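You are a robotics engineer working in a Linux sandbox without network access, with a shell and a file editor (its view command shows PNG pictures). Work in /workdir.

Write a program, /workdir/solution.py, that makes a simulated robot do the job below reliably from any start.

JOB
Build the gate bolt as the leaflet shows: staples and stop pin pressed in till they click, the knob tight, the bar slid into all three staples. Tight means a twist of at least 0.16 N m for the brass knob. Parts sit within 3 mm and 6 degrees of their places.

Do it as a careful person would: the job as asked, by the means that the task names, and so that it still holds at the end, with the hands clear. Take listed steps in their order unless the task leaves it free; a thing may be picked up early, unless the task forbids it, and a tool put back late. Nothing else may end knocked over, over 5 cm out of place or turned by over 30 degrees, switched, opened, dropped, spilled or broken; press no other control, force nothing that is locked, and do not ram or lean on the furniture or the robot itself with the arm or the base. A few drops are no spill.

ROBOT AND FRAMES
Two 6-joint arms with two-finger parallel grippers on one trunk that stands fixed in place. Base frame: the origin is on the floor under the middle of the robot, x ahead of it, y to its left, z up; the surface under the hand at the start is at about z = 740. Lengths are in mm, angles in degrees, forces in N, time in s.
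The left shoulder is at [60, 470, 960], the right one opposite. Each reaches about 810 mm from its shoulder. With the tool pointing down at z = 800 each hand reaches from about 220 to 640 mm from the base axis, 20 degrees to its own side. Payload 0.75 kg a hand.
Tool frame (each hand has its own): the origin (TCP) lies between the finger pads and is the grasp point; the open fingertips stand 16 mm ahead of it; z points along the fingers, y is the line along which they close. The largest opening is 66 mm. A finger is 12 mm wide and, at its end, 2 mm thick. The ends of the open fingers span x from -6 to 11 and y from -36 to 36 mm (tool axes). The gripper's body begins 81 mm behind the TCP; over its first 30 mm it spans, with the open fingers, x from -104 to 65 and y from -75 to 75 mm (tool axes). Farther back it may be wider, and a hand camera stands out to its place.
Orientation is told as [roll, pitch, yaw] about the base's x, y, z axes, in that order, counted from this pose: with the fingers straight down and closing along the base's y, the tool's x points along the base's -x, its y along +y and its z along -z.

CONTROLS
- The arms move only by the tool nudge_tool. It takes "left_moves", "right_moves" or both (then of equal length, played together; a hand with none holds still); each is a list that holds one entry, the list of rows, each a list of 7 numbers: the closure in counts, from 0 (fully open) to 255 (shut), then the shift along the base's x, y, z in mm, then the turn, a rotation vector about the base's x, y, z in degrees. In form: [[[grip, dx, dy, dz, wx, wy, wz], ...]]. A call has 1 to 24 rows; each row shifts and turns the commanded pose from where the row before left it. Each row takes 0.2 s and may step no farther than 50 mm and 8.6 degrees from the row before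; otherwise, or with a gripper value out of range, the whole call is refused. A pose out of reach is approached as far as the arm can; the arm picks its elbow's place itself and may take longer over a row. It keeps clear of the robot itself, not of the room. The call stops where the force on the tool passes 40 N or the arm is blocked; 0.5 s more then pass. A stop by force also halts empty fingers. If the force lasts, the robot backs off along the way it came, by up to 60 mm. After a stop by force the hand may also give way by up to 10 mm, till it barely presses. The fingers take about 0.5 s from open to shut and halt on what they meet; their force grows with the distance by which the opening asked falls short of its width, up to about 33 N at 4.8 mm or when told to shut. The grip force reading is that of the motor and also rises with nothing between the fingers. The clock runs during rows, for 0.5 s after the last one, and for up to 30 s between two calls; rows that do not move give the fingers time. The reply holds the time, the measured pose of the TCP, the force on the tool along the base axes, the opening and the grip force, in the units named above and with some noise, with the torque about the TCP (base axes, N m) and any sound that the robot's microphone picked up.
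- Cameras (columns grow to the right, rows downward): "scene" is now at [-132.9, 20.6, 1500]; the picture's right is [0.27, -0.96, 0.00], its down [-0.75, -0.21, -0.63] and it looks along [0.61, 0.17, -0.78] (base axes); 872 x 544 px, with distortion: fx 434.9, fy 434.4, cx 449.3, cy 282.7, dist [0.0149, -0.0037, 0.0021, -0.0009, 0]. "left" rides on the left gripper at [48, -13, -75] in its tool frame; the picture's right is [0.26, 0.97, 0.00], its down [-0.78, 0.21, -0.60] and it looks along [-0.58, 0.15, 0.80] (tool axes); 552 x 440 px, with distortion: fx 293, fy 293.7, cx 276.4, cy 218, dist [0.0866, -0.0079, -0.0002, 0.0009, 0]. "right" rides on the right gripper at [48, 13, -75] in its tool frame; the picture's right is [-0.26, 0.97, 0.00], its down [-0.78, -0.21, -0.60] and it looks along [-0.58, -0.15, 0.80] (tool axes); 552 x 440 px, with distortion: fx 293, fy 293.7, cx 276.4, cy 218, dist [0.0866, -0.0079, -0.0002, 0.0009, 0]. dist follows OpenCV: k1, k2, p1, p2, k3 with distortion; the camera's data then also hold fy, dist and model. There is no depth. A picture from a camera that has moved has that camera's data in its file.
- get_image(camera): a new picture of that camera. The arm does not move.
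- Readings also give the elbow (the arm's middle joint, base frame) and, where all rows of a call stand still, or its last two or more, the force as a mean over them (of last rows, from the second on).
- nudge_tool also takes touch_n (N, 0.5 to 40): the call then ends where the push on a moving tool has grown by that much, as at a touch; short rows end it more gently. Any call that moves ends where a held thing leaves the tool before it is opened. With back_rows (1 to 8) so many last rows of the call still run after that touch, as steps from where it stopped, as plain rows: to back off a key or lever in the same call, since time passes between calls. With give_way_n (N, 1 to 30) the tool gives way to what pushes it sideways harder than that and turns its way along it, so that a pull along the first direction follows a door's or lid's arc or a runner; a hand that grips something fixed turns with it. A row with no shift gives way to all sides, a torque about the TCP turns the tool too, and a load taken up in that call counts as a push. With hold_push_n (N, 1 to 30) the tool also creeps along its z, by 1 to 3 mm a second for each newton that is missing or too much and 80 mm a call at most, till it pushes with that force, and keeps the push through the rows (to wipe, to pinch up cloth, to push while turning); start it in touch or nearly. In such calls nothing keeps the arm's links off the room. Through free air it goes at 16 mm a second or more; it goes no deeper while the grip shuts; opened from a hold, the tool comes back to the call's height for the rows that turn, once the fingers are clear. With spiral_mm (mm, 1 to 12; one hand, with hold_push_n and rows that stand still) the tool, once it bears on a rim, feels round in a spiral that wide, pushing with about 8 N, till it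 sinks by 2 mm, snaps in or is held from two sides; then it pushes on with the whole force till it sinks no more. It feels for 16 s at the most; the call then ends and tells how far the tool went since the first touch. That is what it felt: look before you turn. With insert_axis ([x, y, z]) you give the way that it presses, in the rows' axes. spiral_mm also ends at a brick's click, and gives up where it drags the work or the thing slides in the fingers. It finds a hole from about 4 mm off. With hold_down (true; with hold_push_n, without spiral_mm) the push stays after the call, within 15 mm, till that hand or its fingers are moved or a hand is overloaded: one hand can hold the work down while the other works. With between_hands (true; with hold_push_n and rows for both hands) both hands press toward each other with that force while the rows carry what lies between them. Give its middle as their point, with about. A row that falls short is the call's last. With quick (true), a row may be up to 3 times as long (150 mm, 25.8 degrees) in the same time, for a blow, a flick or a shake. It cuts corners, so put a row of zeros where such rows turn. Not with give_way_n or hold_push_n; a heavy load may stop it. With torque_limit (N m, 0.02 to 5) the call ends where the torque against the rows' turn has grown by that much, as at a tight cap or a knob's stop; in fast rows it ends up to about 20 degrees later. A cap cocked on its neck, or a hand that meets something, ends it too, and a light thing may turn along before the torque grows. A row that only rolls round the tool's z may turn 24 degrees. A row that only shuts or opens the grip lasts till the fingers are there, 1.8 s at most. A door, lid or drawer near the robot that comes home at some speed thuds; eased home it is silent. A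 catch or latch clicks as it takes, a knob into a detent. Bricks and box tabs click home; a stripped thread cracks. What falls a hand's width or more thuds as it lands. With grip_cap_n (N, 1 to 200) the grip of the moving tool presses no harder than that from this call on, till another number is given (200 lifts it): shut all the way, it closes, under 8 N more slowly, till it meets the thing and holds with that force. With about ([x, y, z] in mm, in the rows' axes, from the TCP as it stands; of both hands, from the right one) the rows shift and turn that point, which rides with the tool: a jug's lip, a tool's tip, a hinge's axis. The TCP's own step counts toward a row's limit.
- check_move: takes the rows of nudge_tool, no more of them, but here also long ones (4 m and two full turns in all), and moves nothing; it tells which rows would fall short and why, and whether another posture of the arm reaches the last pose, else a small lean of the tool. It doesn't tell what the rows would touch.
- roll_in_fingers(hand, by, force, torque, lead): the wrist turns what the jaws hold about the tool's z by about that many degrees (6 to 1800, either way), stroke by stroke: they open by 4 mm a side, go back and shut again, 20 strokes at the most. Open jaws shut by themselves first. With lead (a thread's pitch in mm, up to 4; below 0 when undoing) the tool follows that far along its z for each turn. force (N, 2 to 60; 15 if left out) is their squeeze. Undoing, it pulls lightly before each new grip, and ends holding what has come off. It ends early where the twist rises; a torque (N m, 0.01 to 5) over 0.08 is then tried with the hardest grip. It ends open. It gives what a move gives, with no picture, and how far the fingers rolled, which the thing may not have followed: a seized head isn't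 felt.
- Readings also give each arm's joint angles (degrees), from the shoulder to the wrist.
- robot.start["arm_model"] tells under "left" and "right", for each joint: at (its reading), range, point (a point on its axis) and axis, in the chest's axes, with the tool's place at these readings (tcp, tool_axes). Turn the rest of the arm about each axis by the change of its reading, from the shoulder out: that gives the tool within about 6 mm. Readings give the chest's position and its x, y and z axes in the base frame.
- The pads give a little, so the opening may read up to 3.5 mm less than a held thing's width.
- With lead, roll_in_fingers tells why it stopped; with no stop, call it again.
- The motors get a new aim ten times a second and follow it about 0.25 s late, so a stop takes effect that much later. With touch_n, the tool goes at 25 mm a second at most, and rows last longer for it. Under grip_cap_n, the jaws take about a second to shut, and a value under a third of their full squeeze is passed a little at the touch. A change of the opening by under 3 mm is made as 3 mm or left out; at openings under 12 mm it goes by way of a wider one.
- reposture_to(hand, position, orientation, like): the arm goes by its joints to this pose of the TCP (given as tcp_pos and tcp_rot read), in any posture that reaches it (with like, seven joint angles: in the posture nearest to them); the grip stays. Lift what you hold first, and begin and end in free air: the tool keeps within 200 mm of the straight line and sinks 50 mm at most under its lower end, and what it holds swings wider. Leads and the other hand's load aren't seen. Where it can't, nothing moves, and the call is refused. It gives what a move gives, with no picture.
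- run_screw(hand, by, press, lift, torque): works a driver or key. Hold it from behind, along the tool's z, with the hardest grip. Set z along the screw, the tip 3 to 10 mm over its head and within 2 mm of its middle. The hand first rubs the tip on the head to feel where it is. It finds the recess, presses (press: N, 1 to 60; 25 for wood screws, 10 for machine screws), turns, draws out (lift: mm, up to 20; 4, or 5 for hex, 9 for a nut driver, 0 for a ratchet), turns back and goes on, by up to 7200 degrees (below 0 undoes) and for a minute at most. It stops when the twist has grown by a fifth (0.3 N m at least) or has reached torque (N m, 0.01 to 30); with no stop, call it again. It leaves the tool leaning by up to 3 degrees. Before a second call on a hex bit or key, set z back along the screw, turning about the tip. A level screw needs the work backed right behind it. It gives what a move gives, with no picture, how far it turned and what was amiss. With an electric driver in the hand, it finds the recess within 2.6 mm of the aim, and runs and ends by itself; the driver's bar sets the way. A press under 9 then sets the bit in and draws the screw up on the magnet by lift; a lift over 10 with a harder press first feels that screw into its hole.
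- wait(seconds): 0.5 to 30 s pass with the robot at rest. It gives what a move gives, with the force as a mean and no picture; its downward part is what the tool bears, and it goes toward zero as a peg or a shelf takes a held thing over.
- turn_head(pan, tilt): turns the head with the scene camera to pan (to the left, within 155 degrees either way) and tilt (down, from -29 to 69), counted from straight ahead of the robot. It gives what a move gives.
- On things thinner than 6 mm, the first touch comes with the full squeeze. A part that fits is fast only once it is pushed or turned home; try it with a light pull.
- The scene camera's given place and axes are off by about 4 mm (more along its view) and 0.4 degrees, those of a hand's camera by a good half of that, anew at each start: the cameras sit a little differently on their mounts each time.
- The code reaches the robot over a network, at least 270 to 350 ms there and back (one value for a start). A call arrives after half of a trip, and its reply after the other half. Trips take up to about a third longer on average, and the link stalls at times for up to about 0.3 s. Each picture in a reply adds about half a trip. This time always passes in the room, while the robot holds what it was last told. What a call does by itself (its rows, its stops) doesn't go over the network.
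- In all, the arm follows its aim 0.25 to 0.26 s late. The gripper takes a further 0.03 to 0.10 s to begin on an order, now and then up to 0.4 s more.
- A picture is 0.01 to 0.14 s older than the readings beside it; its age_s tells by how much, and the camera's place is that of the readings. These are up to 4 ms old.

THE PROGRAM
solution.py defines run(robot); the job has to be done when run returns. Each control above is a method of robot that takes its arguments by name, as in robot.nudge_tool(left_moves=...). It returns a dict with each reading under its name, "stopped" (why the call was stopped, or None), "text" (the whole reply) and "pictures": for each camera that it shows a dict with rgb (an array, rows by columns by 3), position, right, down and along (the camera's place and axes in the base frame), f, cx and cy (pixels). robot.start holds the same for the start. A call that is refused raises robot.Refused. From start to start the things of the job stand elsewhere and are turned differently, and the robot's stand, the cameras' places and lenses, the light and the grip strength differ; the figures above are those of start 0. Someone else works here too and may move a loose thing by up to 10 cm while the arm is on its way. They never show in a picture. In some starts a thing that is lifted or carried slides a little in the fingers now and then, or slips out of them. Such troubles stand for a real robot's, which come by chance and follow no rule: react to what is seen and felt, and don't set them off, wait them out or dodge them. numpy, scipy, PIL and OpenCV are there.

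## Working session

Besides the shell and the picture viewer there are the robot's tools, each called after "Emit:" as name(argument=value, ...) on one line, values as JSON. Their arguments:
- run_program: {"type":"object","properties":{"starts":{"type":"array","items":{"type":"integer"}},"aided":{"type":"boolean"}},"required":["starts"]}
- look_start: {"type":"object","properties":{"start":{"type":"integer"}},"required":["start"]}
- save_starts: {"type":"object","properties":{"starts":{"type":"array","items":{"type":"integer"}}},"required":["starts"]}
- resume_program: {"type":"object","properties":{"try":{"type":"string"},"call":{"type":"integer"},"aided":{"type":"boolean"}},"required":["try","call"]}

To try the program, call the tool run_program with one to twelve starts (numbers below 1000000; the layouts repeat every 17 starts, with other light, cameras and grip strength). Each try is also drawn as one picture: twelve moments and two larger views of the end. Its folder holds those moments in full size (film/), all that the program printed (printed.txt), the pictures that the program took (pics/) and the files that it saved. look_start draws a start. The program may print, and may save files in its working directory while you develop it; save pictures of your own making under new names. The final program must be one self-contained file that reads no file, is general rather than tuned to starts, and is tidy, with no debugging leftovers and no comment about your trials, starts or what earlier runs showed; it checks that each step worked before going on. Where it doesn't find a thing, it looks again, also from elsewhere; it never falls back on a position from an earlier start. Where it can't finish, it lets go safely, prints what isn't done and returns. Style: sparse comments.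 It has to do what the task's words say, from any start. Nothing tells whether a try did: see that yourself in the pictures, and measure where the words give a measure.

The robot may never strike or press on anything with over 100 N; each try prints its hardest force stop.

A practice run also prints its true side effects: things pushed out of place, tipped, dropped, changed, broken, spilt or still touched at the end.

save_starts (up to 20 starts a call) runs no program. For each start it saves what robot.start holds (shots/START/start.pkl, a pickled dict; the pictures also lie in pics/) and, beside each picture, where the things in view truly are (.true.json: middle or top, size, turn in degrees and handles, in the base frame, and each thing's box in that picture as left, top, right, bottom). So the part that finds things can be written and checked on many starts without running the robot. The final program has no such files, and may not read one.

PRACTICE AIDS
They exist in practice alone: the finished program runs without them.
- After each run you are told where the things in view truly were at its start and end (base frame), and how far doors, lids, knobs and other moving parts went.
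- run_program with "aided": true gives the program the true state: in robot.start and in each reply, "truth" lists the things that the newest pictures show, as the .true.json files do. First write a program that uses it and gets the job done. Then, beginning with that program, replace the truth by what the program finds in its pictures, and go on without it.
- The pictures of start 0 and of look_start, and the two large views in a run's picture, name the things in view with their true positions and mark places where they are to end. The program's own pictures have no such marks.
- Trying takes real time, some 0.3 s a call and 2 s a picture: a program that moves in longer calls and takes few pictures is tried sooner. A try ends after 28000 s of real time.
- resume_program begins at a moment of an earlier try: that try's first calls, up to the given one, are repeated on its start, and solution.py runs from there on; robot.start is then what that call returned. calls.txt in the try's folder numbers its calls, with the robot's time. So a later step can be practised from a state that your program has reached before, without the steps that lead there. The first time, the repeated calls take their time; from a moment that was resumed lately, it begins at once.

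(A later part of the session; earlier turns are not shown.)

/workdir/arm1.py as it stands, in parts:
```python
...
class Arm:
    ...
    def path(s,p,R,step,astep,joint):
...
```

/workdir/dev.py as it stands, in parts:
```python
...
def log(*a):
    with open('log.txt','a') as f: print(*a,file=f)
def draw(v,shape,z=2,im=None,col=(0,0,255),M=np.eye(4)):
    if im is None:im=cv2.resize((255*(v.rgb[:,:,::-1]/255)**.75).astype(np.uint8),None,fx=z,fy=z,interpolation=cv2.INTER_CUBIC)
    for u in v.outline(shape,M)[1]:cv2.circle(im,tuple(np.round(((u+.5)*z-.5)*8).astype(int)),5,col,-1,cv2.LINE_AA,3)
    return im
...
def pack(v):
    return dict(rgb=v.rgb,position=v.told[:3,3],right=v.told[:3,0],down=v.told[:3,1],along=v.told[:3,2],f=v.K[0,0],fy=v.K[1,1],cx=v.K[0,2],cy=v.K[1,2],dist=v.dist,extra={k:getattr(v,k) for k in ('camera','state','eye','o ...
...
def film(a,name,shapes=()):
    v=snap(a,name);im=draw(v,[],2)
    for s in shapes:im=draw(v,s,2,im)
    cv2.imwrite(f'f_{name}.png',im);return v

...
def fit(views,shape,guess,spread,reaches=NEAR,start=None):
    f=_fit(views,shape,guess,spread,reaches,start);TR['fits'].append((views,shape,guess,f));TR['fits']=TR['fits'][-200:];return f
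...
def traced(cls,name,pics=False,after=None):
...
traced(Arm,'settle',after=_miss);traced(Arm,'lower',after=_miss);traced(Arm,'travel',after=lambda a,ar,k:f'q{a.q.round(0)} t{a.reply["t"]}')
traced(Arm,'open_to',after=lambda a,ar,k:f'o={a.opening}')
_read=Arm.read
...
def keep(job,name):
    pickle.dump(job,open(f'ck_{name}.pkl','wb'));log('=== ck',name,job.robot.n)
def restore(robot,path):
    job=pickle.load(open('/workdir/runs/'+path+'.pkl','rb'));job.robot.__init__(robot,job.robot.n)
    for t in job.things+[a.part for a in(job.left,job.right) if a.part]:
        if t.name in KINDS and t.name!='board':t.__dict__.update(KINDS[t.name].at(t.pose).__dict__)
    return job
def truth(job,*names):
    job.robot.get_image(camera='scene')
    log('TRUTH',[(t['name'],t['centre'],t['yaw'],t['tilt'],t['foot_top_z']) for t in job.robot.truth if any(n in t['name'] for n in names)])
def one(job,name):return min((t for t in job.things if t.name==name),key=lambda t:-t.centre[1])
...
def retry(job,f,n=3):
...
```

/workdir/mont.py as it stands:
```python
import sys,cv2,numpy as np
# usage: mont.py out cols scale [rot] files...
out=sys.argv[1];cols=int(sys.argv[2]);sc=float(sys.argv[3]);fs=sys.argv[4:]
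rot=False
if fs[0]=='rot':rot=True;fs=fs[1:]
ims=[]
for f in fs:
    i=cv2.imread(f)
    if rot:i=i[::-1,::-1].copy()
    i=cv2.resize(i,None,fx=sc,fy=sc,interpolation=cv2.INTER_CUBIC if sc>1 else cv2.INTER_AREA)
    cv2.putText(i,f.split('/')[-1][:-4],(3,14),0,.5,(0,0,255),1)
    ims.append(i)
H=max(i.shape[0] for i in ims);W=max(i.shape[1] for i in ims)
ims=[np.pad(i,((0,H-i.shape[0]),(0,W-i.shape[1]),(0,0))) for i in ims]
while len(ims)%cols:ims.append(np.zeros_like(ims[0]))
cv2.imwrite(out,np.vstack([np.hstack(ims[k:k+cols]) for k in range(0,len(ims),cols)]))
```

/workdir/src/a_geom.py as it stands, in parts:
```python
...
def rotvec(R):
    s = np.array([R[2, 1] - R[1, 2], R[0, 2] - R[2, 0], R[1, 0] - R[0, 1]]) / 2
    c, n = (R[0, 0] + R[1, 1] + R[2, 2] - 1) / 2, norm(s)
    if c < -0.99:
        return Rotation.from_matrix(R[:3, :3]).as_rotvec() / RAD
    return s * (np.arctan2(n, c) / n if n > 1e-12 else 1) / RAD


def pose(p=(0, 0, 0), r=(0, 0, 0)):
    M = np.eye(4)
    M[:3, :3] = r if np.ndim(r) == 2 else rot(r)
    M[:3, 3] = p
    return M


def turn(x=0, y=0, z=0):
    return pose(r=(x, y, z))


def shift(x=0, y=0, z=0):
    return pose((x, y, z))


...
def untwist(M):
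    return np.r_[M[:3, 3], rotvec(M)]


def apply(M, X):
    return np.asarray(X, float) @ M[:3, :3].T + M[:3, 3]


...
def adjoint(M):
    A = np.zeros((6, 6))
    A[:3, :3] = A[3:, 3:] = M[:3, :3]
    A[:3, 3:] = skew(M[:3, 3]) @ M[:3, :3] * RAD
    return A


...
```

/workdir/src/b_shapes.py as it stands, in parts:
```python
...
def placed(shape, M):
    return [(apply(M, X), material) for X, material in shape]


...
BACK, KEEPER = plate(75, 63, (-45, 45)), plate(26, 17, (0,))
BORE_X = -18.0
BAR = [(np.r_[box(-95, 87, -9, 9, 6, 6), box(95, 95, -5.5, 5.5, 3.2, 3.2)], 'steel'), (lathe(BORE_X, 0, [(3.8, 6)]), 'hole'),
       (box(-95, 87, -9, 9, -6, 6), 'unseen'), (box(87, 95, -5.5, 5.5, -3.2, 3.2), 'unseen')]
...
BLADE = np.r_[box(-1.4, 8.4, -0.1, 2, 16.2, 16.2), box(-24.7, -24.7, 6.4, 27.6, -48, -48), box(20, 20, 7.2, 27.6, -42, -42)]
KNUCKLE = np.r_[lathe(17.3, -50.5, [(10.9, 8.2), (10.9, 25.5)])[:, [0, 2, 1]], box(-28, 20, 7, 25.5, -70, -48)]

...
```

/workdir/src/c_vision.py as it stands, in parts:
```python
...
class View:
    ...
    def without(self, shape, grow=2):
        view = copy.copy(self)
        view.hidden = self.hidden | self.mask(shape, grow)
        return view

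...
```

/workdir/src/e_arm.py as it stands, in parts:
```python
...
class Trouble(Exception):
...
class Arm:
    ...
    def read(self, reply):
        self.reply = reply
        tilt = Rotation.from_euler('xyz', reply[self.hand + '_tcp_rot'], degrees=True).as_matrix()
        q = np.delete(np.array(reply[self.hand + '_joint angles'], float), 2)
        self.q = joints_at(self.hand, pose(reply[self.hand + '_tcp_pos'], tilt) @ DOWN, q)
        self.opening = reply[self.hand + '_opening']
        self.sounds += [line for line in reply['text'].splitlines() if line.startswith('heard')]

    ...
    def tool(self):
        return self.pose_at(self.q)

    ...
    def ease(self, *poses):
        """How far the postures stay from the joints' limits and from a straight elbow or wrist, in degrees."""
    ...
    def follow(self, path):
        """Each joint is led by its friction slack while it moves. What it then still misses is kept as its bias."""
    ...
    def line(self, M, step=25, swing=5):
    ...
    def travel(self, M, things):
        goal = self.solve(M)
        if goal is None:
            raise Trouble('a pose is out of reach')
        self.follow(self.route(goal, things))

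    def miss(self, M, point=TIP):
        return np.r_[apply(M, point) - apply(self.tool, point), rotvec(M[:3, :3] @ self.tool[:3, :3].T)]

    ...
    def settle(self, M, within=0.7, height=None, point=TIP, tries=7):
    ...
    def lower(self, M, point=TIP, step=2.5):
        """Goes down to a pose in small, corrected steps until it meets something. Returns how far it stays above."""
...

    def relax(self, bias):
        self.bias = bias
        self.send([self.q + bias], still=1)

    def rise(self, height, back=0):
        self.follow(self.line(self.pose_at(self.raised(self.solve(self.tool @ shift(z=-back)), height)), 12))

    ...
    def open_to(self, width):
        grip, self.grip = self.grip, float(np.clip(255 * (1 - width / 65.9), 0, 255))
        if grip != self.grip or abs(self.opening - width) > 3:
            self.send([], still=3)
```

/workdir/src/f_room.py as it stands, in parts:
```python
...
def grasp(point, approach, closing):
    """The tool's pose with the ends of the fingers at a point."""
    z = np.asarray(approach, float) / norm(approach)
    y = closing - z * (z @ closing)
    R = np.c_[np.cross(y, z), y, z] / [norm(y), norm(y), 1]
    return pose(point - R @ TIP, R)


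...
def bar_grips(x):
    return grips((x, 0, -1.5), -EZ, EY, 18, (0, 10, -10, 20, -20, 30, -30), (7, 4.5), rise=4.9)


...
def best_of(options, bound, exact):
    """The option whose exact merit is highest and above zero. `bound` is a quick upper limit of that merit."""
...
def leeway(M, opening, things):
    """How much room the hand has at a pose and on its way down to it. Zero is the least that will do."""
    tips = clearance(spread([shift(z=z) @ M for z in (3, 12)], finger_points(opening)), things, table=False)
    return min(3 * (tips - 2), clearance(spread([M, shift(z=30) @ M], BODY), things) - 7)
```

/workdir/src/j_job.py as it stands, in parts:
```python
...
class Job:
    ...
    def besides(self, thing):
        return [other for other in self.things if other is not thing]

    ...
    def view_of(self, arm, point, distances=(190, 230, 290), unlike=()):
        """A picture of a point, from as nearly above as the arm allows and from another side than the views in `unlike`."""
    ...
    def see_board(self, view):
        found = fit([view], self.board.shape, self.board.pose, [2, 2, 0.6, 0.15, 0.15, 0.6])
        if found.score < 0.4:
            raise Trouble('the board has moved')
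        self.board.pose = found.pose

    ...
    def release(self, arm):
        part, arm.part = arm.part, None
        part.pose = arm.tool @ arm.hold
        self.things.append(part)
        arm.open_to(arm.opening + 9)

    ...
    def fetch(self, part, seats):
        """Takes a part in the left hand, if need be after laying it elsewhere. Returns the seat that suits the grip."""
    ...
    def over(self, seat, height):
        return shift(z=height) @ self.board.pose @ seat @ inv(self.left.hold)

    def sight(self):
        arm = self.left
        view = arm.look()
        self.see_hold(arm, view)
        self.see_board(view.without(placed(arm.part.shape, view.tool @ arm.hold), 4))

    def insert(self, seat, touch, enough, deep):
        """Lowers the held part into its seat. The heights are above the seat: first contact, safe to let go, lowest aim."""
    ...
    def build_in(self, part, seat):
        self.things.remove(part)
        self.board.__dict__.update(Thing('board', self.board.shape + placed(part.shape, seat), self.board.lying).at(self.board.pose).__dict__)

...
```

View /workdir/v/a.png

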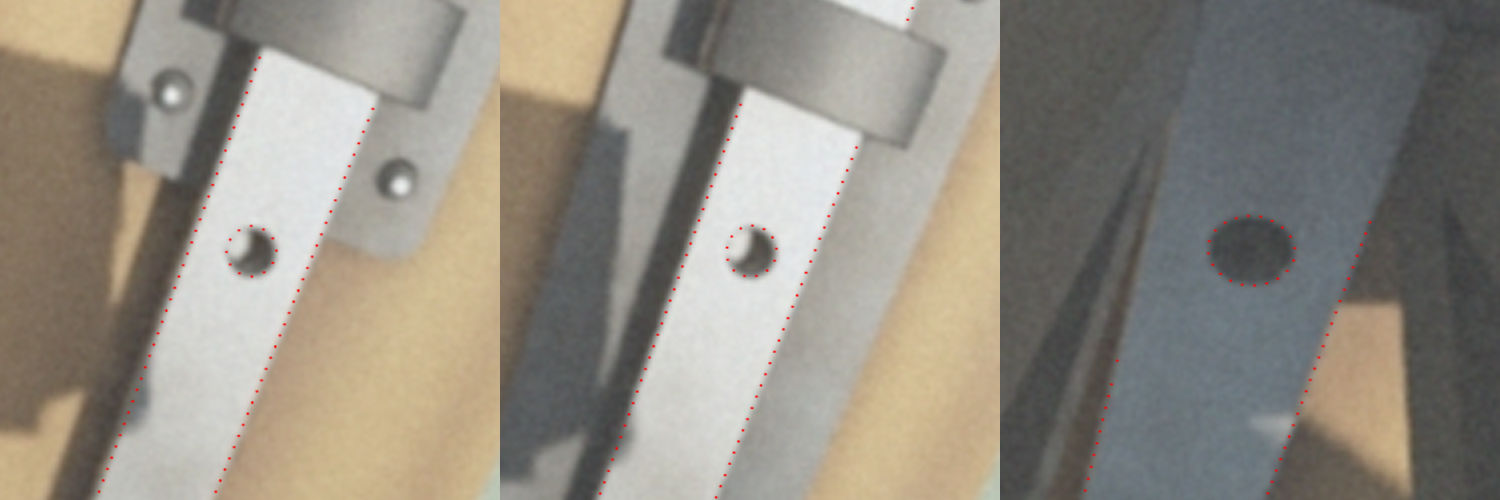

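```bash
cd /workdir && python - <<'E'
s=open('src/e_arm.py').read()
s=s.replace('''    def relax(self, bias):''','''    def shove(self, way, length, within=0.6):
        """Moves something guided or heavy along a direction, without working against its guides."""
        start = self.tip
        for _ in range(int(length / 7) + 9):
            left = length - (self.tip - start) @ way
            if left < within:
                break
            self.follow(self.line(pose(way * min(0.6 * left + 0.3, 9)) @ self.tool, 3))
        return (self.tip - start) @ way

    def relax(self, bias):''')
open('src/e_arm.py','w').write(s)
s=open('src/j_job.py').read()
s+='''
    def see_bar(self, bar):
        """Measures by its bore how far the bar is slid in."""
        x = (inv(self.board.pose) @ bar.pose)[0, 3]
        view = self.view_of(self.left, apply(bar.pose, (BORE_X, 0, 6)))
        self.see_board(view.without(placed(BAR, bar.pose), 3))
        B = self.board.pose
        A = adjoint(pose(r=B[:3, :3]))
        doubt = A @ np.diag([4, 0.8, 0.1, 0.1, 0.1, 0.1]) ** 2 @ A.T
        found = max((fit([view], BAR[1:2], B @ shift(x + d, 0, 11), doubt, (7, 5, 3, 2)) for d in (0, 5, -5, 10, -10)), key=lambda f: f.score)
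        if found.score < 0.45:
            raise Trouble('the bar is not where it was put')
        bar.pose = found.pose
        return (inv(B) @ bar.pose)[0, 3]

    def slide(self, bar, stroke):
        """Takes the bar between the first two staples and slides it on."""
        arm, B = self.left, self.board.pose
        options = [(B @ shift(-10 - stroke / 2, 0, 11.5) @ grip.pose, grip) for grip in bar_grips(0) if grip.opening > 30]
        ends = lambda G: (G, pose(B[:3, 0] * stroke) @ G)
        choice = best_of(options, lambda o: o[1].weight ** 2 * min(arm.ease(*ends(o[0])), 14), lambda o: 20)
        if choice is None:
            raise Trouble('the bar is out of reach')
        G = choice[0]
        arm.open_to(28)
        arm.travel(shift(z=35) @ G, self.things)
        arm.settle(shift(z=12) @ G, 1.5, 3)
        arm.settle(G, 1.0, 1.0, tries=4)
        free = arm.bias
        arm.open_to(0)
        if not 14 < arm.opening < 20:
            raise Trouble('the grip on the bar failed')
        way = B[:3, 0] * np.sign(stroke)
        bar.pose = pose(way * arm.shove(way, abs(stroke))) @ bar.pose
        arm.relax(free)
        arm.open_to(28)
        arm.rise(35)

    def slide_home(self, bar):
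        x = self.see_bar(bar)
        for _ in range(8):
            if abs(BAR_X - x) < 1.3:
                return
            self.slide(bar, np.clip(BAR_X - x, -36, 36))
            x = (inv(self.board.pose) @ bar.pose)[0, 3]
            if not -55 < x < -20:
                x = self.see_bar(bar)
        raise Trouble('the bar does not slide home')
'''
open('src/j_job.py','w').write(s)
s=open('src/b_shapes.py').read()
s=s.replace("BORE_X = -18.0","BAR_X, BORE_X = 20.0, -18.0")
open('src/b_shapes.py','w').write(s)
s=open('dev.py').read()
s=s.replace("traced(Arm,'open_to'","traced(Arm,'shove');traced(Arm,'open_to'")
open('dev.py','w').write(s)
E
cat > solution.py <<'E'
import sys;sys.path.insert(0,'/workdir')
from dev import *
def run(robot):
    job=restore(robot,'026_start0/ck_slid1');a=job.left;bar=one(job,'bar')
    job.slide_home(bar);truth(job,'bar','board');seat=inv(job.board.pose)@bar.pose;bar.shape=BAR[1:];job.build_in(bar,seat);job.bore=seat@shift(BORE_X,0,6);keep(job,'bar')
    k=one(job,'knob');seat=retry(job,lambda:job.fetch(k,[job.bore@turn(z=d) for d in range(0,360,15)]));job.seat=seat
    a.travel(job.over(seat,35),job.things);a.settle(job.over(seat,17),2,3);job.sight();truth(job,'knob');log(a.tool@a.hold);keep(job,'over')
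E
```

```text
(no output)
```

Emit:
resume_program(try="026_start0", call=390, aided=true)

```text
start 0: the program ran to its end; ended at 1052 s after 129 calls; force stops 0; side effects: bolt knob is still touched; picture: runs/027_start0/film.png
truly, at the start (base frame, mm): oak show board middle [558.0, 98.0, 758.0], turned -86.0 degrees; back plate middle [403.0, 539.0, 753.0], turned 66.0 degrees; keeper plate middle [351.0, 354.0, 757.0], turned 44.0 degrees; slide bar middle [515.0, 417.0, 754.0], turned -168.0 degrees; guide staple middle [357.0, 183.0, 747.0], turned 163.0 degrees; guide staple middle [573.0, -258.0, 747.0], turned 4.0 degrees; guide staple middle [314.0, 8.0, 747.0], turned -56.0 degrees; brass knob middle [302.0, -158.0, 753.0], turned -145.0 degrees; stop pin middle [343.0, -347.0, 748.0], turned -60.0 degrees; staple rack middle [370.0, -180.0, 752.0], turned -90.0 degrees; plate rest middle [381.0, 389.0, 747.0], turned -72.0 degrees
truly, at the end (base frame, mm): oak show board middle [516.0, 137.0, 758.0], turned -96.0 degrees; back plate middle [517.0, 147.0, 770.0], turned -96.0 degrees; keeper plate middle [504.0, 36.0, 770.0], turned -96.0 degrees; slide bar middle [514.0, 117.0, 779.0], turned -96.0 degrees; guide staple middle [522.0, 192.0, 774.0], turned 84.0 degrees; guide staple middle [504.0, 36.0, 774.0], turned 84.0 degrees; guide staple middle [512.0, 102.0, 774.0], turned 83.0 degrees; brass knob middle [516.0, 133.0, 809.0], turned 99.0 degrees; stop pin middle [343.0, -347.0, 748.0], turned -60.0 degrees; leaflet middle [770.0, 124.0, 873.0], turned -96.0 degrees; plate rest middle [382.0, 389.0, 747.0], turned -72.0 degrees; staple rack middle [370.0, -180.0, 752.0], turned -90.0 degrees
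```

```bash
cd /workdir && W=200 ./L 027 'travel|send|open_to|settle' | sed 's/oak show //; s/slide //' | tail -70; cd runs/027_start0; ls *.jpg
```

```text
390-392 see_bar bar[523 212 779] => -71.71 
    fit[47] s=0.80 n=185 d= [ 0. -0.3 -0. 0. 0. 0. ]
    fit[1] s=0.77 n=13 d= [ 0.5 2. 0. -0. 0. -0. ]
392 > bar[523 212 779] 36.00
      *** 406 ['heard: pop'] None
      *** 408 ['heard: snap'] None
  403-408 shove [-0.1 -1. -0. ] 36.00 => 37.29 
392-411 
411 > bar[519 175 779] 36.00
  416-422 shove [-0.1 -1. -0. ] 36.00 => 37.85 
411-425 
425-428 see_bar bar[516 139 779] => -0.63 
    fit[47] s=0.87 n=370 d= [ 0.9 -2.7 0.1 0. 0. 0.6]
    fit[1] s=1.00 n=13 d= [-0.3 -5.7 -0. 0. 0. -0. ]
428 > bar[516 139 779] 20.63
      *** 440 ['heard: pop'] None
  436-440 shove [-0.1 -1. -0. ] 20.63 => 26.17 
      *** 442 ['heard: snap'] None
428-443 
443-446 see_bar bar[514 113 779] => 25.83 
    fit[47] s=0.91 n=332 d= [ 1. -0. 0.3 0. -0. -0.1]
    fit[1] s=0.92 n=13 d= [-0.2 -5.1 -0. 0. 0. -0. ]
446 > bar[514 113 779] -5.83
  454-457 shove [0.1 1. 0. ] 5.83 => 6.67 
446-460 
460-463 see_bar bar[515 120 779] => 18.65 
    fit[47] s=0.89 n=341 d= [-0.2 -0.1 0.1 0. 0. -0. ]
    fit[1] s=0.77 n=13 d= [-0.5 -4.3 -0. 0. 0. -0. ]
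463 > bar[515 120 779] 1.35
  468-470 shove [-0.1 -1. -0. ] 1.35 => 1.54 
463-473 
473-476 see_bar bar[515 118 779] => 20.73 
    fit[47] s=0.87 n=343 d= [0.2 0.1 0. 0. 0. 0. ]
    fit[1] s=0.85 n=13 d= [-0.2 -5.4 -0. 0. 0. -0. ]
TRUTH [('board', [516.0, 137.0, 758.0], -96.0, 0, [740.0, 777.0]), ('bar', [514.0, 117.0, 779.0], -96.0, 0, [773.0, 785.0])]
=== ck bar 477
477 > fetch knob[ 302 -158 753] 
  477-481 locate right knob[ 306 -157 753] 
      fit[4] s=0.92 n=71 d= [ 1.9 -3.9 0. -0. 0. 20.3]
  481-481 plan_mount knob[ 306 -157 753] 
  481 > move knob[ 306 -157 753]
    481-481 plan_move knob[ 306 -157 753] () => (right,grip(z[0.98 0. 0.21],o42,w0.83),@[316.6 -17.1 753. ]) 
    481 > pick right knob[ 306 -157 753] grip(z[0.98 0. 0.21],o42,w0.83)
      484-484 confirm View knob[ 306 -157 753] 
          fit[4] s=0.73 n=121 d= [-0.1 -0.4 0.1 0. -0. 0.9]
    481-490 pick 
    490 > put_down right @[316.6 -17.1 753. ]
      493-496 lower @[326.7 0.4 761.9] => 0.32 miss [-0.6 -0.8 -0.4 -0.5 0.1 -0.4] F[1.1, 1.3, -1.1] 
    490-498 put_down 
  481-498 move 
  498-502 locate left knob[326 -7 753] 
      fit[4] s=0.98 n=75 d= [-0.7 -0.1 -0.1 -0. 0. -0.7]
  502-502 plan_mount knob[326 -7 753] => (grip(z[ 0.77 0. -0.64],o42,w1.00),@[ 2.7 0.3 17. ]) 
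  502 > pick left knob[326 -7 753] grip(z[ 0.77 0. -0.64],o42,w1.00)
    505-505 confirm View knob[326 -8 753] 
        fit[4] s=0.90 n=89 d= [ 0.2 -0.2 -0.1 -0. 0. 0.6]
  502-513 pick 
477-513 fetch => @[ 2.7 0.3 17. ] cpu2.4
517-518 sight 
    fit[4] s=0.86 n=99 d= [ 0. -1.3 -4.1 -0.3 -0. -0.1]
    fit[50] s=0.92 n=132 d= [ 0.2 -0.1 -0.5 -0.1 0.1 -0. ]
TRUTH [('brass knob', [516.0, 133.0, 809.0], 99.0, 1, [789.0, 830.0])]
[[ -0.1 0.99 -0.01 517.6 ]
 [ -1. -0.1 -0. 134.66]
 [ -0. 0.01 1. 797.12]
 [ 0. 0. 0. 1. ]]
=== ck over 519
f0392_see_bar0.jpg
f0428_see_bar0.jpg
f0446_see_bar0.jpg
f0463_see_bar0.jpg
f0476_see_bar0.jpg
f0481_locate0.jpg
f0484_confirm0.jpg
f0502_locate0.jpg
f0505_confirm0.jpg
f0518_sight0.jpg
```

```bash
cd /workdir && cat > solution.py <<'E'
import sys;sys.path.insert(0,'/workdir')
from dev import *
def run(robot):
    job=restore(robot,'026_start0/ck_slid1');a=job.left;bar=one(job,'bar')
    f0=Arm.follow
    def f(s,path):
        f0(s,path)
        if s.grip==255:
            job.robot.get_image(camera='scene')
            log('   ',s.robot.n,apply(inv(job.board.pose),s.tip).round(1),rotvec(inv(job.board.pose)@s.tool@DOWN@turn(z=90)).round(1),'b',s.bias.round(2),s.reply['left_wrist_force'],[(t['foot_top_z'][1],t['tilt']) for t in job.robot.truth if 'guide' in t['name'] or 'bar' in t['name']])
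    Arm.follow=f
    job.slide_home(bar);truth(job,'bar','board')
E
```

```text
(no output)
```

Emit:
resume_program(try="026_start0", call=390, aided=true)

```text
start 0: the program ran to its end; ended at 948 s after 95 calls; force stops 0; side effects: none; picture: runs/028_start0/film.png
truly, at the start (base frame, mm): oak show board middle [558.0, 98.0, 758.0], turned -86.0 degrees; back plate middle [403.0, 539.0, 753.0], turned 66.0 degrees; keeper plate middle [351.0, 354.0, 757.0], turned 44.0 degrees; slide bar middle [515.0, 417.0, 754.0], turned -168.0 degrees; guide staple middle [357.0, 183.0, 747.0], turned 163.0 degrees; guide staple middle [573.0, -258.0, 747.0], turned 4.0 degrees; guide staple middle [314.0, 8.0, 747.0], turned -56.0 degrees; brass knob middle [302.0, -158.0, 753.0], turned -145.0 degrees; stop pin middle [343.0, -347.0, 748.0], turned -60.0 degrees; staple rack middle [370.0, -180.0, 752.0], turned -90.0 degrees; plate rest middle [381.0, 389.0, 747.0], turned -72.0 degrees
truly, at the end (base frame, mm): oak show board middle [515.0, 138.0, 758.0], turned -97.0 degrees; back plate middle [517.0, 148.0, 770.0], turned -97.0 degrees; keeper plate middle [504.0, 36.0, 770.0], turned -97.0 degrees; slide bar middle [513.0, 118.0, 779.0], turned -97.0 degrees; guide staple middle [522.0, 192.0, 774.0], turned 83.0 degrees; guide staple middle [504.0, 37.0, 774.0], turned 83.0 degrees; guide staple middle [511.0, 103.0, 776.0], turned 83.0 degrees; brass knob middle [302.0, -158.0, 753.0], turned -145.0 degrees; stop pin middle [343.0, -347.0, 748.0], turned -60.0 degrees; leaflet middle [770.0, 124.0, 873.0], turned -96.0 degrees; plate rest middle [382.0, 389.0, 747.0], turned -72.0 degrees; staple rack middle [370.0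, -180.0, 752.0], turned -90.0 degrees
```

```bash
cd /workdir && W=200 ./L 028 'travel|send|open_to|fit' | sed 's/oak show //; s/slide //' | tail -70
```

```text
390-392 see_bar bar[523 212 779] => -71.78 
392 > bar[523 212 779] 36.00
  395-400 settle @[517.8 165.5 806.4] 1.50 3 => True miss [-0.2 -0.2 -0.4 0. 0. 0.3] F[-6.5, 4.9, -1.9] 
  400-402 settle @[517.8 165.5 794.4] 1.00 1.00 => True miss [-0.1 -0.6 0.5 -0. -0.1 0. ] F[1.1, -1.1, -2.0] 
    405 [-22.8 0.2 9.8] [-0.1 0. 90.4] b [ 0.51 -2.05 0.28 -0.17 -0.75 0.17] [-8.3, 7.2, 0.0] [(785.0, 0), (791.0, 0), (792.0, 0), (792.0, 0)]
    407 [-16.4 1.2 9.4] [-0.1 0.5 90.5] b [ 0.73 -2.32 0.73 0. -1.27 0.28] [5.9, -2.4, 4.8] [(785.0, 0), (792.0, 0), (792.0, 0), (792.0, 0)]
      *** 408 ['heard: pop'] None
    409 [-15.2 1.5 9.7] [ 0.1 1.3 91. ] b [ 1.32 -2.06 0.24 0.36 -1.71 0.29] [-5.7, 7.8, 2.2] [(785.0, 0), (792.0, 0), (792.0, 0), (792.0, 1)]
    411 [-12.4 3.6 9.8] [ 0.3 1.9 91.4] b [ 1.86 -2.21 0.56 0.71 -2.31 0.28] [-22.0, 21.3, 2.0] [(788.0, 1), (792.0, 0), (792.0, 0), (794.0, 1)]
    413 [12.4 2.7 9.6] [ 0.4 -0.1 90.7] b [ 0.58 -2.43 0.98 0.3 -0.85 -0.16] [-1.9, 3.3, 0.2] [(785.0, 0), (791.0, 0), (792.0, 0), (793.0, 0)]
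  403-413 shove [-0.1 -1. -0. ] 36.00 => 40.60 
392-416 
416 > bar[519 172 779] 36.00
  417-421 settle @[517.8 165.5 806.4] 1.50 3 => True miss [ 1. -0.7 -1. -0.4 -0.1 -0.1] F[-6.1, 3.6, 0.2] 
  421-425 settle @[517.8 165.5 794.4] 1.00 1.00 => False miss [-0.2 -0.4 2.8 -0.4 0.2 0. ] F[5.8, -2.0, -1.8] 
    428 [-23. 1.1 8.1] [ 0.6 0.4 90.3] b [ 0.35 -2.36 0.72 0.04 -0.81 0.04] [-4.5, 4.7, -0.3] [(786.0, 0), (791.0, 0), (792.0, 0), (793.0, 0)]
    430 [-13.8 1.9 7.4] [ 0.7 0.2 90.4] b [ 0.35 -2.35 0.56 0.09 -0.38 -0.06] [0.4, 0.7, 0.4] [(785.0, 0), (791.0, 0), (792.0, 0), (793.0, 0)]
    432 [-5.2 1.7 8.3] [ 0.6 0.4 90.5] b [ 0.39 -2.43 0.89 0.07 -0.89 -0.06] [-5.9, 4.9, 0.5] [(786.0, 0), (791.0, 0), (792.0, 0), (793.0, 0)]
    434 [3.5 1.9 8.3] [ 0.6 0.3 90.5] b [ 0.33 -2.49 1.03 0.03 -0.85 -0.17] [-2.2, 2.4, 0.8] [(786.0, 0), (791.0, 0), (792.0, 0), (793.0, 0)]
    436 [5.5 1.2 8.3] [ 0.6 0.4 90.3] b [ 0.33 -2.39 0.82 0.07 -0.88 0.03] [-15.8, 12.3, -0.4] [(786.0, 0), (792.0, 0), (792.0, 0), (793.0, 0)]
    438 [7.8 2. 7.5] [ 0.6 0.3 90.6] b [ 0.3 -2.67 1.22 0.03 -0.88 -0.28] [10.8, -8.0, 1.2] [(785.0, 0), (791.0, 0), (792.0, 0), (793.0, 0)]
  426-438 shove [-0.1 -1. -0. ] 36.00 => 36.57 
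416-441 
441-444 see_bar bar[516 136 779] => 3.33 
444 > bar[516 136 779] 16.67
  446-447 settle @[517.8 153.7 806.5] 1.50 3 => True miss [-0.4 0.8 -0.5 0. 0.1 0. ] F[-1.4, 0.8, -1.2] 
  447-451 settle @[517.8 153.7 794.5] 1.00 1.00 => False miss [ 0.2 -0.4 0.1 -0.1 0.1 -0.1] F[-3.0, 1.1, -0.7] 
    454 [-14.7 0.5 9.9] [ 0.2 0.3 90. ] b [ 0.29 -2.13 0.51 -0.03 -0.88 0.1 ] [-10.7, 8.0, -0.4] [(785.0, 0), (791.0, 0), (792.0, 0), (793.0, 0)]
    456 [-13. 1. 9.9] [ 0.3 1.3 90.6] b [ 0.75 -2.36 0.93 0.31 -1.97 -0.08] [-3.1, 5.0, 2.4] [(785.0, 0), (792.0, 0), (792.0, 0), (793.0, 1)]
      *** 457 ['heard: pop'] None
    458 [ 1.4 0.1 10.9] [ 0.3 0.4 90.1] b [ 0.13 -2.24 0.91 0.07 -1.28 -0.21] [-14.9, 12.4, -0.9] [(786.0, 0), (791.0, 0), (791.0, 0), (793.0, 0)]
  452-458 shove [-0.1 -1. -0. ] 16.67 => 20.04 
      *** 459 ['heard: snap'] None
444-461 
461-464 see_bar bar[514 115 779] => 23.69 
464 > bar[514 115 779] -3.69
  466-467 settle @[516.8 143.5 806.7] 1.50 3 => True miss [ 0.2 -1.3 0.6 -0.2 -0.2 0.2] F[-4.7, 3.5, -1.5] 
  467-471 settle @[516.8 143.5 794.7] 1.00 1.00 => False miss [-2.1 1.2 -1.3 0.2 0.3 -0.1] F[6.4, -5.1, -2.1] 
    474 [-7.6 0.2 11.3] [-0. -0.1 90.1] b [-0.1 -2.85 1.23 0.15 -0.29 -0.47] [10.1, -7.8, 0.5] [(785.0, 0), (791.0, 0), (791.0, 0), (793.0, 0)]
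    476 [-10.4 0.1 11.4] [-0. -0.1 90.1] b [-0.06 -2.75 1.05 0.15 -0.21 -0.45] [2.4, 0.0, -0.3] [(785.0, 0), (791.0, 0), (791.0, 0), (793.0, 0)]
    478 [-10.8 0.1 11.3] [-0. -0.1 90. ] b [-0.09 -2.78 1.08 0.15 -0.21 -0.38] [1.1, -0.9, 0.9] [(785.0, 0), (792.0, 0), (791.0, 0), (793.0, 0)]
  472-478 shove [0.1 1. 0. ] 3.69 => 3.47 
464-481 
481-484 see_bar bar[514 119 779] => 20.44 
TRUTH [('board', [515.0, 138.0, 758.0], -97.0, 0, [740.0, 777.0]), ('bar', [513.0, 118.0, 779.0], -97.0, 0, [773.0, 785.0])]
```

```bash
cd /workdir
python - <<'E'
s=open('src/j_job.py').read()
s=s[:s.index('    def slide(self, bar, stroke):')]
s+='''    def slide(self, bar, stroke):
        """Pushes the bar at one end with the shut fingers, so that it finds its own way through the staples."""
        arm, way = self.left, self.board.pose[:3, 0] * np.sign(stroke)
        end = apply(bar.pose, (-95 * np.sign(stroke), 0, -1.5))
        options = []
        for sign, tilt in itertools.product((1, -1), range(-16, 33, 8)):
            across = np.cross(EZ, way)
            G = grasp(end, rot(-across * tilt) @ -EZ, across * sign)
            lead = ((apply(G, PUSHER) - end) @ way).max()
            options.append((pose(-way * (lead + 5)) @ G, 1 - abs(tilt - 10) / 60))
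        ends = lambda G: (G, pose(way * (abs(stroke) + 5)) @ G)
        choice = best_of(options, lambda o: o[1] * min(arm.ease(*ends(o[0])), 14),
                         lambda o: o[1] * (8 + min(leeway(G, 0, self.besides(bar)) for G in ends(o[0]))))
        if choice is None:
            raise Trouble('the bar is out of reach')
        G = choice[0]
        arm.open_to(0)
        arm.travel(shift(z=30) @ G, self.things)
        arm.settle(shift(z=12) @ G, 1.5, 3)
        arm.settle(G, 1.2, 1.0, tries=4)
        bar.pose = pose(way * (arm.shove(G, way, abs(stroke) + 5) - 5)) @ bar.pose
        arm.follow(arm.line(pose(-6 * way) @ arm.tool))
        arm.rise(30)

    def slide_home(self, bar):
        x = self.see_bar(bar)
        for _ in range(6):
            if abs(BAR_X - x) < 1.3:
                return
            self.slide(bar, BAR_X - x - 0.3 * np.sign(BAR_X - x))
            x = self.see_bar(bar)
        raise Trouble('the bar does not slide home')
'''
open('src/j_job.py','w').write(s)
s=open('src/e_arm.py').read()
a=s.index('    def shove');b=s.index('    def relax')
s=s[:a]+'''    def shove(self, M, way, length):
        """Pushes along a line from a pose, in ever smaller steps. Returns how far it got."""
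        gone = lambda: -self.miss(M)[:3] @ way
        for _ in range(int(length / 6) + 9):
            if length - gone() < 0.6:
                break
            self.follow(self.line(pose(way * (gone() + min(0.6 * (length - gone()) + 0.3, 9))) @ M, 3))
        return gone()

'''+s[b:]
open('src/e_arm.py','w').write(s)
s=open('src/b_shapes.py').read()
s=s.replace("KNUCKLE = ","PUSHER = np.array([[-1.4, 0, 16.2], [8.4, 0, 16.2], [-4.1, 0, 8.7], [9.9, 0, 8.7]])\nKNUCKLE = ",1)
open('src/b_shapes.py','w').write(s)
E
sed -i 's/@DOWN@turn(z=90)/@DOWN/' solution.py
```

```text
(no output)
```

Emit:
resume_program(try="026_start0", call=390, aided=true)

```text
start 0: the program ran to its end; ended at 861 s after 44 calls; force stops 0; side effects: none; picture: runs/029_start0/film.png
truly, at the start (base frame, mm): oak show board middle [558.0, 98.0, 758.0], turned -86.0 degrees; back plate middle [403.0, 539.0, 753.0], turned 66.0 degrees; keeper plate middle [351.0, 354.0, 757.0], turned 44.0 degrees; slide bar middle [515.0, 417.0, 754.0], turned -168.0 degrees; guide staple middle [357.0, 183.0, 747.0], turned 163.0 degrees; guide staple middle [573.0, -258.0, 747.0], turned 4.0 degrees; guide staple middle [314.0, 8.0, 747.0], turned -56.0 degrees; brass knob middle [302.0, -158.0, 753.0], turned -145.0 degrees; stop pin middle [343.0, -347.0, 748.0], turned -60.0 degrees; staple rack middle [370.0, -180.0, 752.0], turned -90.0 degrees; plate rest middle [381.0, 389.0, 747.0], turned -72.0 degrees
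truly, at the end (base frame, mm): oak show board middle [514.0, 140.0, 758.0], turned -97.0 degrees; back plate middle [515.0, 150.0, 770.0], turned -97.0 degrees; keeper plate middle [502.0, 39.0, 770.0], turned -97.0 degrees; slide bar middle [511.0, 120.0, 779.0], turned -97.0 degrees; guide staple middle [521.0, 195.0, 774.0], turned 83.0 degrees; guide staple middle [501.0, 39.0, 774.0], turned 83.0 degrees; guide staple middle [509.0, 106.0, 774.0], turned 83.0 degrees; brass knob middle [302.0, -158.0, 753.0], turned -145.0 degrees; stop pin middle [343.0, -347.0, 748.0], turned -60.0 degrees; leaflet middle [770.0, 124.0, 873.0], turned -96.0 degrees; plate rest middle [382.0, 389.0, 747.0], turned -72.0 degrees; staple rack middle [370.0, -180.0, 752.0], turned -90.0 degrees
```

```bash
cd /workdir && W=200 ./L 029 'travel|send|open_to|fit' | sed 's/oak show //; s/slide //; s/\.0,/,/g' | tail -70
```

```text
390-392 see_bar bar[524 212 779] => -71.70 
392 > bar[524 212 779] 91.40
    396 [-175. 1.1 41.9] [ 0.5 -8.4 -0.4] b [ 0.06 -1.93 0.55 -0.12 -0.05 0.25] [4.5, -1.6, -0.3] [(785, 0), (791, 0), (792, 0), (792, 0)]
    398 [-178.4 -2.3 21.2] [-0.2 -7.9 -0.1] b [-0.03 -1.62 -0.09 0.07 0.11 0.21] [-4.1, 0.5, -1.3] [(785, 0), (791, 0), (792, 0), (792, 0)]
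    400 [-178.1 0.1 21.4] [ 0.4 -8. 0. ] b [-0.02 -1.63 -0.04 0.01 0. 0.2 ] [-1.6, 0.3, -0.5] [(785, 0), (791, 0), (792, 0), (792, 0)]
  396-400 settle @[535.6 317. 806.4] 1.50 3 => True miss [ 0.2 0.1 0.1 -0. 0.4 -0.1] F[-1.6, 0.3, -0.5] 
    402 [-178.9 -0.1 9.4] [-0.2 -8.3 -0.1] b [ 0.15 -1.64 -0.05 -0.23 -0.14 0.56] [-3.4, 1, -0.9] [(785, 0), (791, 0), (792, 0), (792, 0)]
  400-402 settle @[535.6 317. 794.4] 1.20 1.00 => True miss [ 0.3 -0.8 0.1 0.2 -0.2 0.1] F[-3.4, 1, -0.9] 
    404 [-173.2 1.8 9.1] [-0. -7.8 0.7] b [ 0.44 -1.81 0.19 0.06 -0.17 -0.04] [1.6, -0.3, -0.7] [(785, 0), (791, 0), (792, 0), (792, 0)]
    406 [-165.7 1.5 9.2] [ 0.1 -8. 0. ] b [ 0.61 -1.87 0.25 0.11 0.01 0.07] [4.2, -0.3, -1.4] [(785, 0), (791, 0), (792, 0), (792, 0)]
    408 [-158.5 -2.2 9.6] [-0.5 -7.9 0. ] b [ 0.73 -1.67 -0.11 0.23 -0.28 0.12] [-7.1, 4, -0.5] [(785, 0), (791, 0), (792, 0), (792, 0)]
    410 [-149.1 0.9 10.1] [-0. -8.2 -0.1] b [ 0.76 -1.68 0.04 0.07 -0.37 0.3 ] [-7.3, 3.3, -0.6] [(785, 0), (791, 0), (792, 0), (792, 0)]
    412 [-141.1 2.4 9.6] [ 0.3 -7.8 0. ] b [ 0.78 -1.75 0.22 0.45 -0.1 0.09] [8.7, -1.2, 1.4] [(785, 0), (791, 0), (792, 0), (792, 0)]
    414 [-131.1 0.3 9.7] [-0.1 -8.3 0.2] b [ 0.76 -1.75 0.24 0.19 -0.09 -0.01] [2.4, -0.4, 0.4] [(785, 0), (791, 0), (792, 0), (792, 0)]
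    416 [-120.9 -0.4 10.1] [-0.1 -8. -0.2] b [ 0.58 -1.69 0.26 0.3 -0.24 -0.05] [-2, 1.4, 0.3] [(785, 0), (791, 0), (792, 0), (792, 0)]
    418 [-112. 1. 10.3] [ 0. -8.2 0.1] b [ 0.64 -1.62 0.3 0.22 -0.22 -0.06] [1, 1.3, 0.8] [(785, 0), (791, 0), (792, 0), (792, 0)]
    420 [-106. -0.3 9.7] [-0.4 -7.9 0.1] b [ 0.92 -1.55 0.22 0.28 -0.56 0.11] [-4.2, 4.2, 1.5] [(785, 0), (791, 0), (792, 0), (792, 0)]
    422 [-95.3 -0.3 8.7] [ 0.1 -8. 0.1] b [ 0.7 -1.51 -0.02 0.34 -0.17 -0.21] [-2.3, 2.2, 1.4] [(785, 0), (791, 0), (792, 0), (792, 0)]
    424 [-87. 1.7 9. ] [-0.2 -8.2 -0.2] b [ 0.83 -1.83 0.48 0.14 -0.42 0.25] [5.8, -2.3, -0.4] [(785, 0), (791, 0), (792, 0), (792, 0)]
    426 [-81.7 0.5 9. ] [ 0.3 -8.1 0. ] b [ 0.61 -1.76 0.21 0.18 0.2 0.06] [9.5, -3.3, -1.2] [(785, 0), (791, 0), (792, 0), (792, 0)]
  402-426 shove @[535.6 317. 794.4] [-0.1 -1. -0. ] 96.40 => 96.47 
    428 [-82. -3.1 8.3] [ 0. -8.2 -0.6] b [-0.03 -1.74 0.03 -0.02 0.13 0.13] [4.8, -2.7, -1.3] [(785, 0), (791, 0), (792, 0), (792, 0)]
    430 [-82.7 -3.5 38.1] [-0.1 -8.1 -0.5] b [-0.03 -1.75 0. 0.11 0.02 0.01] [3.6, -2, -1.1] [(785, 0), (791, 0), (792, 0), (792, 0)]
392-430 
430-433 see_bar bar[513 122 779] => 19.77 
TRUTH [('board', [514, 140, 758.0], -97, 0, [740, 777.0]), ('bar', [511, 120, 779.0], -97, 0, [773, 785.0])]
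```

```bash
cd /workdir && python - <<'E'
s=open('src/j_job.py').read()
s=s.replace('''        bar.pose = pose(way * (arm.shove(G, way, abs(stroke) + 5) - 5)) @ bar.pose
        arm.follow(arm.line(pose(-6 * way) @ arm.tool))
''','''        free = arm.bias
        bar.pose = pose(way * (arm.shove(G, way, abs(stroke) + 5) - 5)) @ bar.pose
        arm.bias = free
        arm.follow(arm.line(pose(-5 * way) @ arm.tool))
''')
open('src/j_job.py','w').write(s)
E
cat > solution.py <<'E'
import sys;sys.path.insert(0,'/workdir')
from dev import *
def run(robot):
    job=restore(robot,'027_start0/ck_over');a=job.left;k=a.part;seat=job.seat
    point=apply(a.hold,(0,0,-7))
    a.settle(job.over(seat,10),.7,1.5,point);truth(job,'knob')
    h=a.lower(job.over(seat,0),point);log('height',h,untwist(inv(job.board.pose@seat)@a.tool@a.hold));truth(job,'knob','bar');film(a,'k1',[placed(KNOB,a.tool@a.hold)])
    keep(job,'low')
    job.release(a);truth(job,'knob');a.rise(25,15);truth(job,'knob')
    v=job.view_of(a,apply(job.board.pose@seat,(0,0,15)));pickle.dump(pack(v),open('view_k2.pkl','wb'))
    f=fit([v],KNOB,job.board.pose@seat@shift(z=4),[1,1,3,5,5,.1]);log(f.score,untwist(inv(job.board.pose@seat)@f.pose));cv2.imwrite('f_k2.png',draw(v,KNOB,M=f.pose));k.pose=f.pose
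    keep(job,'stand')
E
```

```text
(no output)
```

Emit:
resume_program(try="027_start0", call=519, aided=true)

```text
start 0: the program ran to its end; ended at 1080 s after 18 calls; force stops 0; side effects: none; picture: runs/030_start0/film.png
truly, at the start (base frame, mm): oak show board middle [558.0, 98.0, 758.0], turned -86.0 degrees; back plate middle [403.0, 539.0, 753.0], turned 66.0 degrees; keeper plate middle [351.0, 354.0, 757.0], turned 44.0 degrees; slide bar middle [515.0, 417.0, 754.0], turned -168.0 degrees; guide staple middle [357.0, 183.0, 747.0], turned 163.0 degrees; guide staple middle [573.0, -258.0, 747.0], turned 4.0 degrees; guide staple middle [314.0, 8.0, 747.0], turned -56.0 degrees; brass knob middle [302.0, -158.0, 753.0], turned -145.0 degrees; stop pin middle [343.0, -347.0, 748.0], turned -60.0 degrees; staple rack middle [370.0, -180.0, 752.0], turned -90.0 degrees; plate rest middle [381.0, 389.0, 747.0], turned -72.0 degrees
truly, at the end (base frame, mm): oak show board middle [516.0, 137.0, 758.0], turned -96.0 degrees; back plate middle [517.0, 147.0, 770.0], turned -96.0 degrees; keeper plate middle [504.0, 36.0, 770.0], turned -96.0 degrees; slide bar middle [514.0, 116.0, 779.0], turned -96.0 degrees; guide staple middle [522.0, 192.0, 774.0], turned 84.0 degrees; guide staple middle [504.0, 36.0, 774.0], turned 84.0 degrees; guide staple middle [512.0, 102.0, 774.0], turned 83.0 degrees; brass knob middle [516.0, 134.0, 803.0], turned 99.0 degrees; stop pin middle [343.0, -347.0, 748.0], turned -60.0 degrees; leaflet middle [770.0, 124.0, 873.0], turned -96.0 degrees; plate rest middle [382.0, 389.0, 747.0], turned -72.0 degrees; staple rack middle [370.0, -180.0, 752.0], turned -90.0 degrees
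```

```bash
cd /workdir && W=200 ./L 030 'travel|send|fit' | sed 's/oak show //; s/slide //; s/\.0,/,/g' | tail -70; cd runs/030_start0; python ../../mont.py ../../v/a.png 2 0.7 f_k1.png f_k2.png
```

```text
519-522 settle @[517.8 144.7 830.8] 0.70 1.50 [26.7 0.1 34.7] => True miss [-0.2 -0.6 -0.1 -0.3 0.4 -0.1] F[3.7, -1.7, -3.3] 
TRUTH [('brass knob', [515, 132, 808.0], 99, 0, [788, 829.0])]
523-528 lower @[517.8 144.7 820.8] [26.7 0.1 34.7] => 6.76 miss [ 0.7 0.8 -7.4 0.2 0.1 -0.1] F[-6.2, 2.1, -0.8] 
height 6.757255203758746 [ 0.86 -0.61 7.39 0.11 -0.19 0.07]
TRUTH [('bar', [514, 117, 779.0], -96, 0, [773, 785.0]), ('brass knob', [514, 131, 806.0], 99, 1, [785, 826.0])]
=== ck low 530
530-531 open_to 34.00 o=34.2 
TRUTH [('brass knob', [516, 134, 803.0], 99, 0, [783, 824.0])]
TRUTH [('brass knob', [516, 134, 803.0], 99, 0, [783, 824.0])]
534-535 open_to 66 o=65.9 
0.8627451062202454 [ 0.5 -0.16 3.65 -0.03 1.54 0. ]
=== ck stand 537
```

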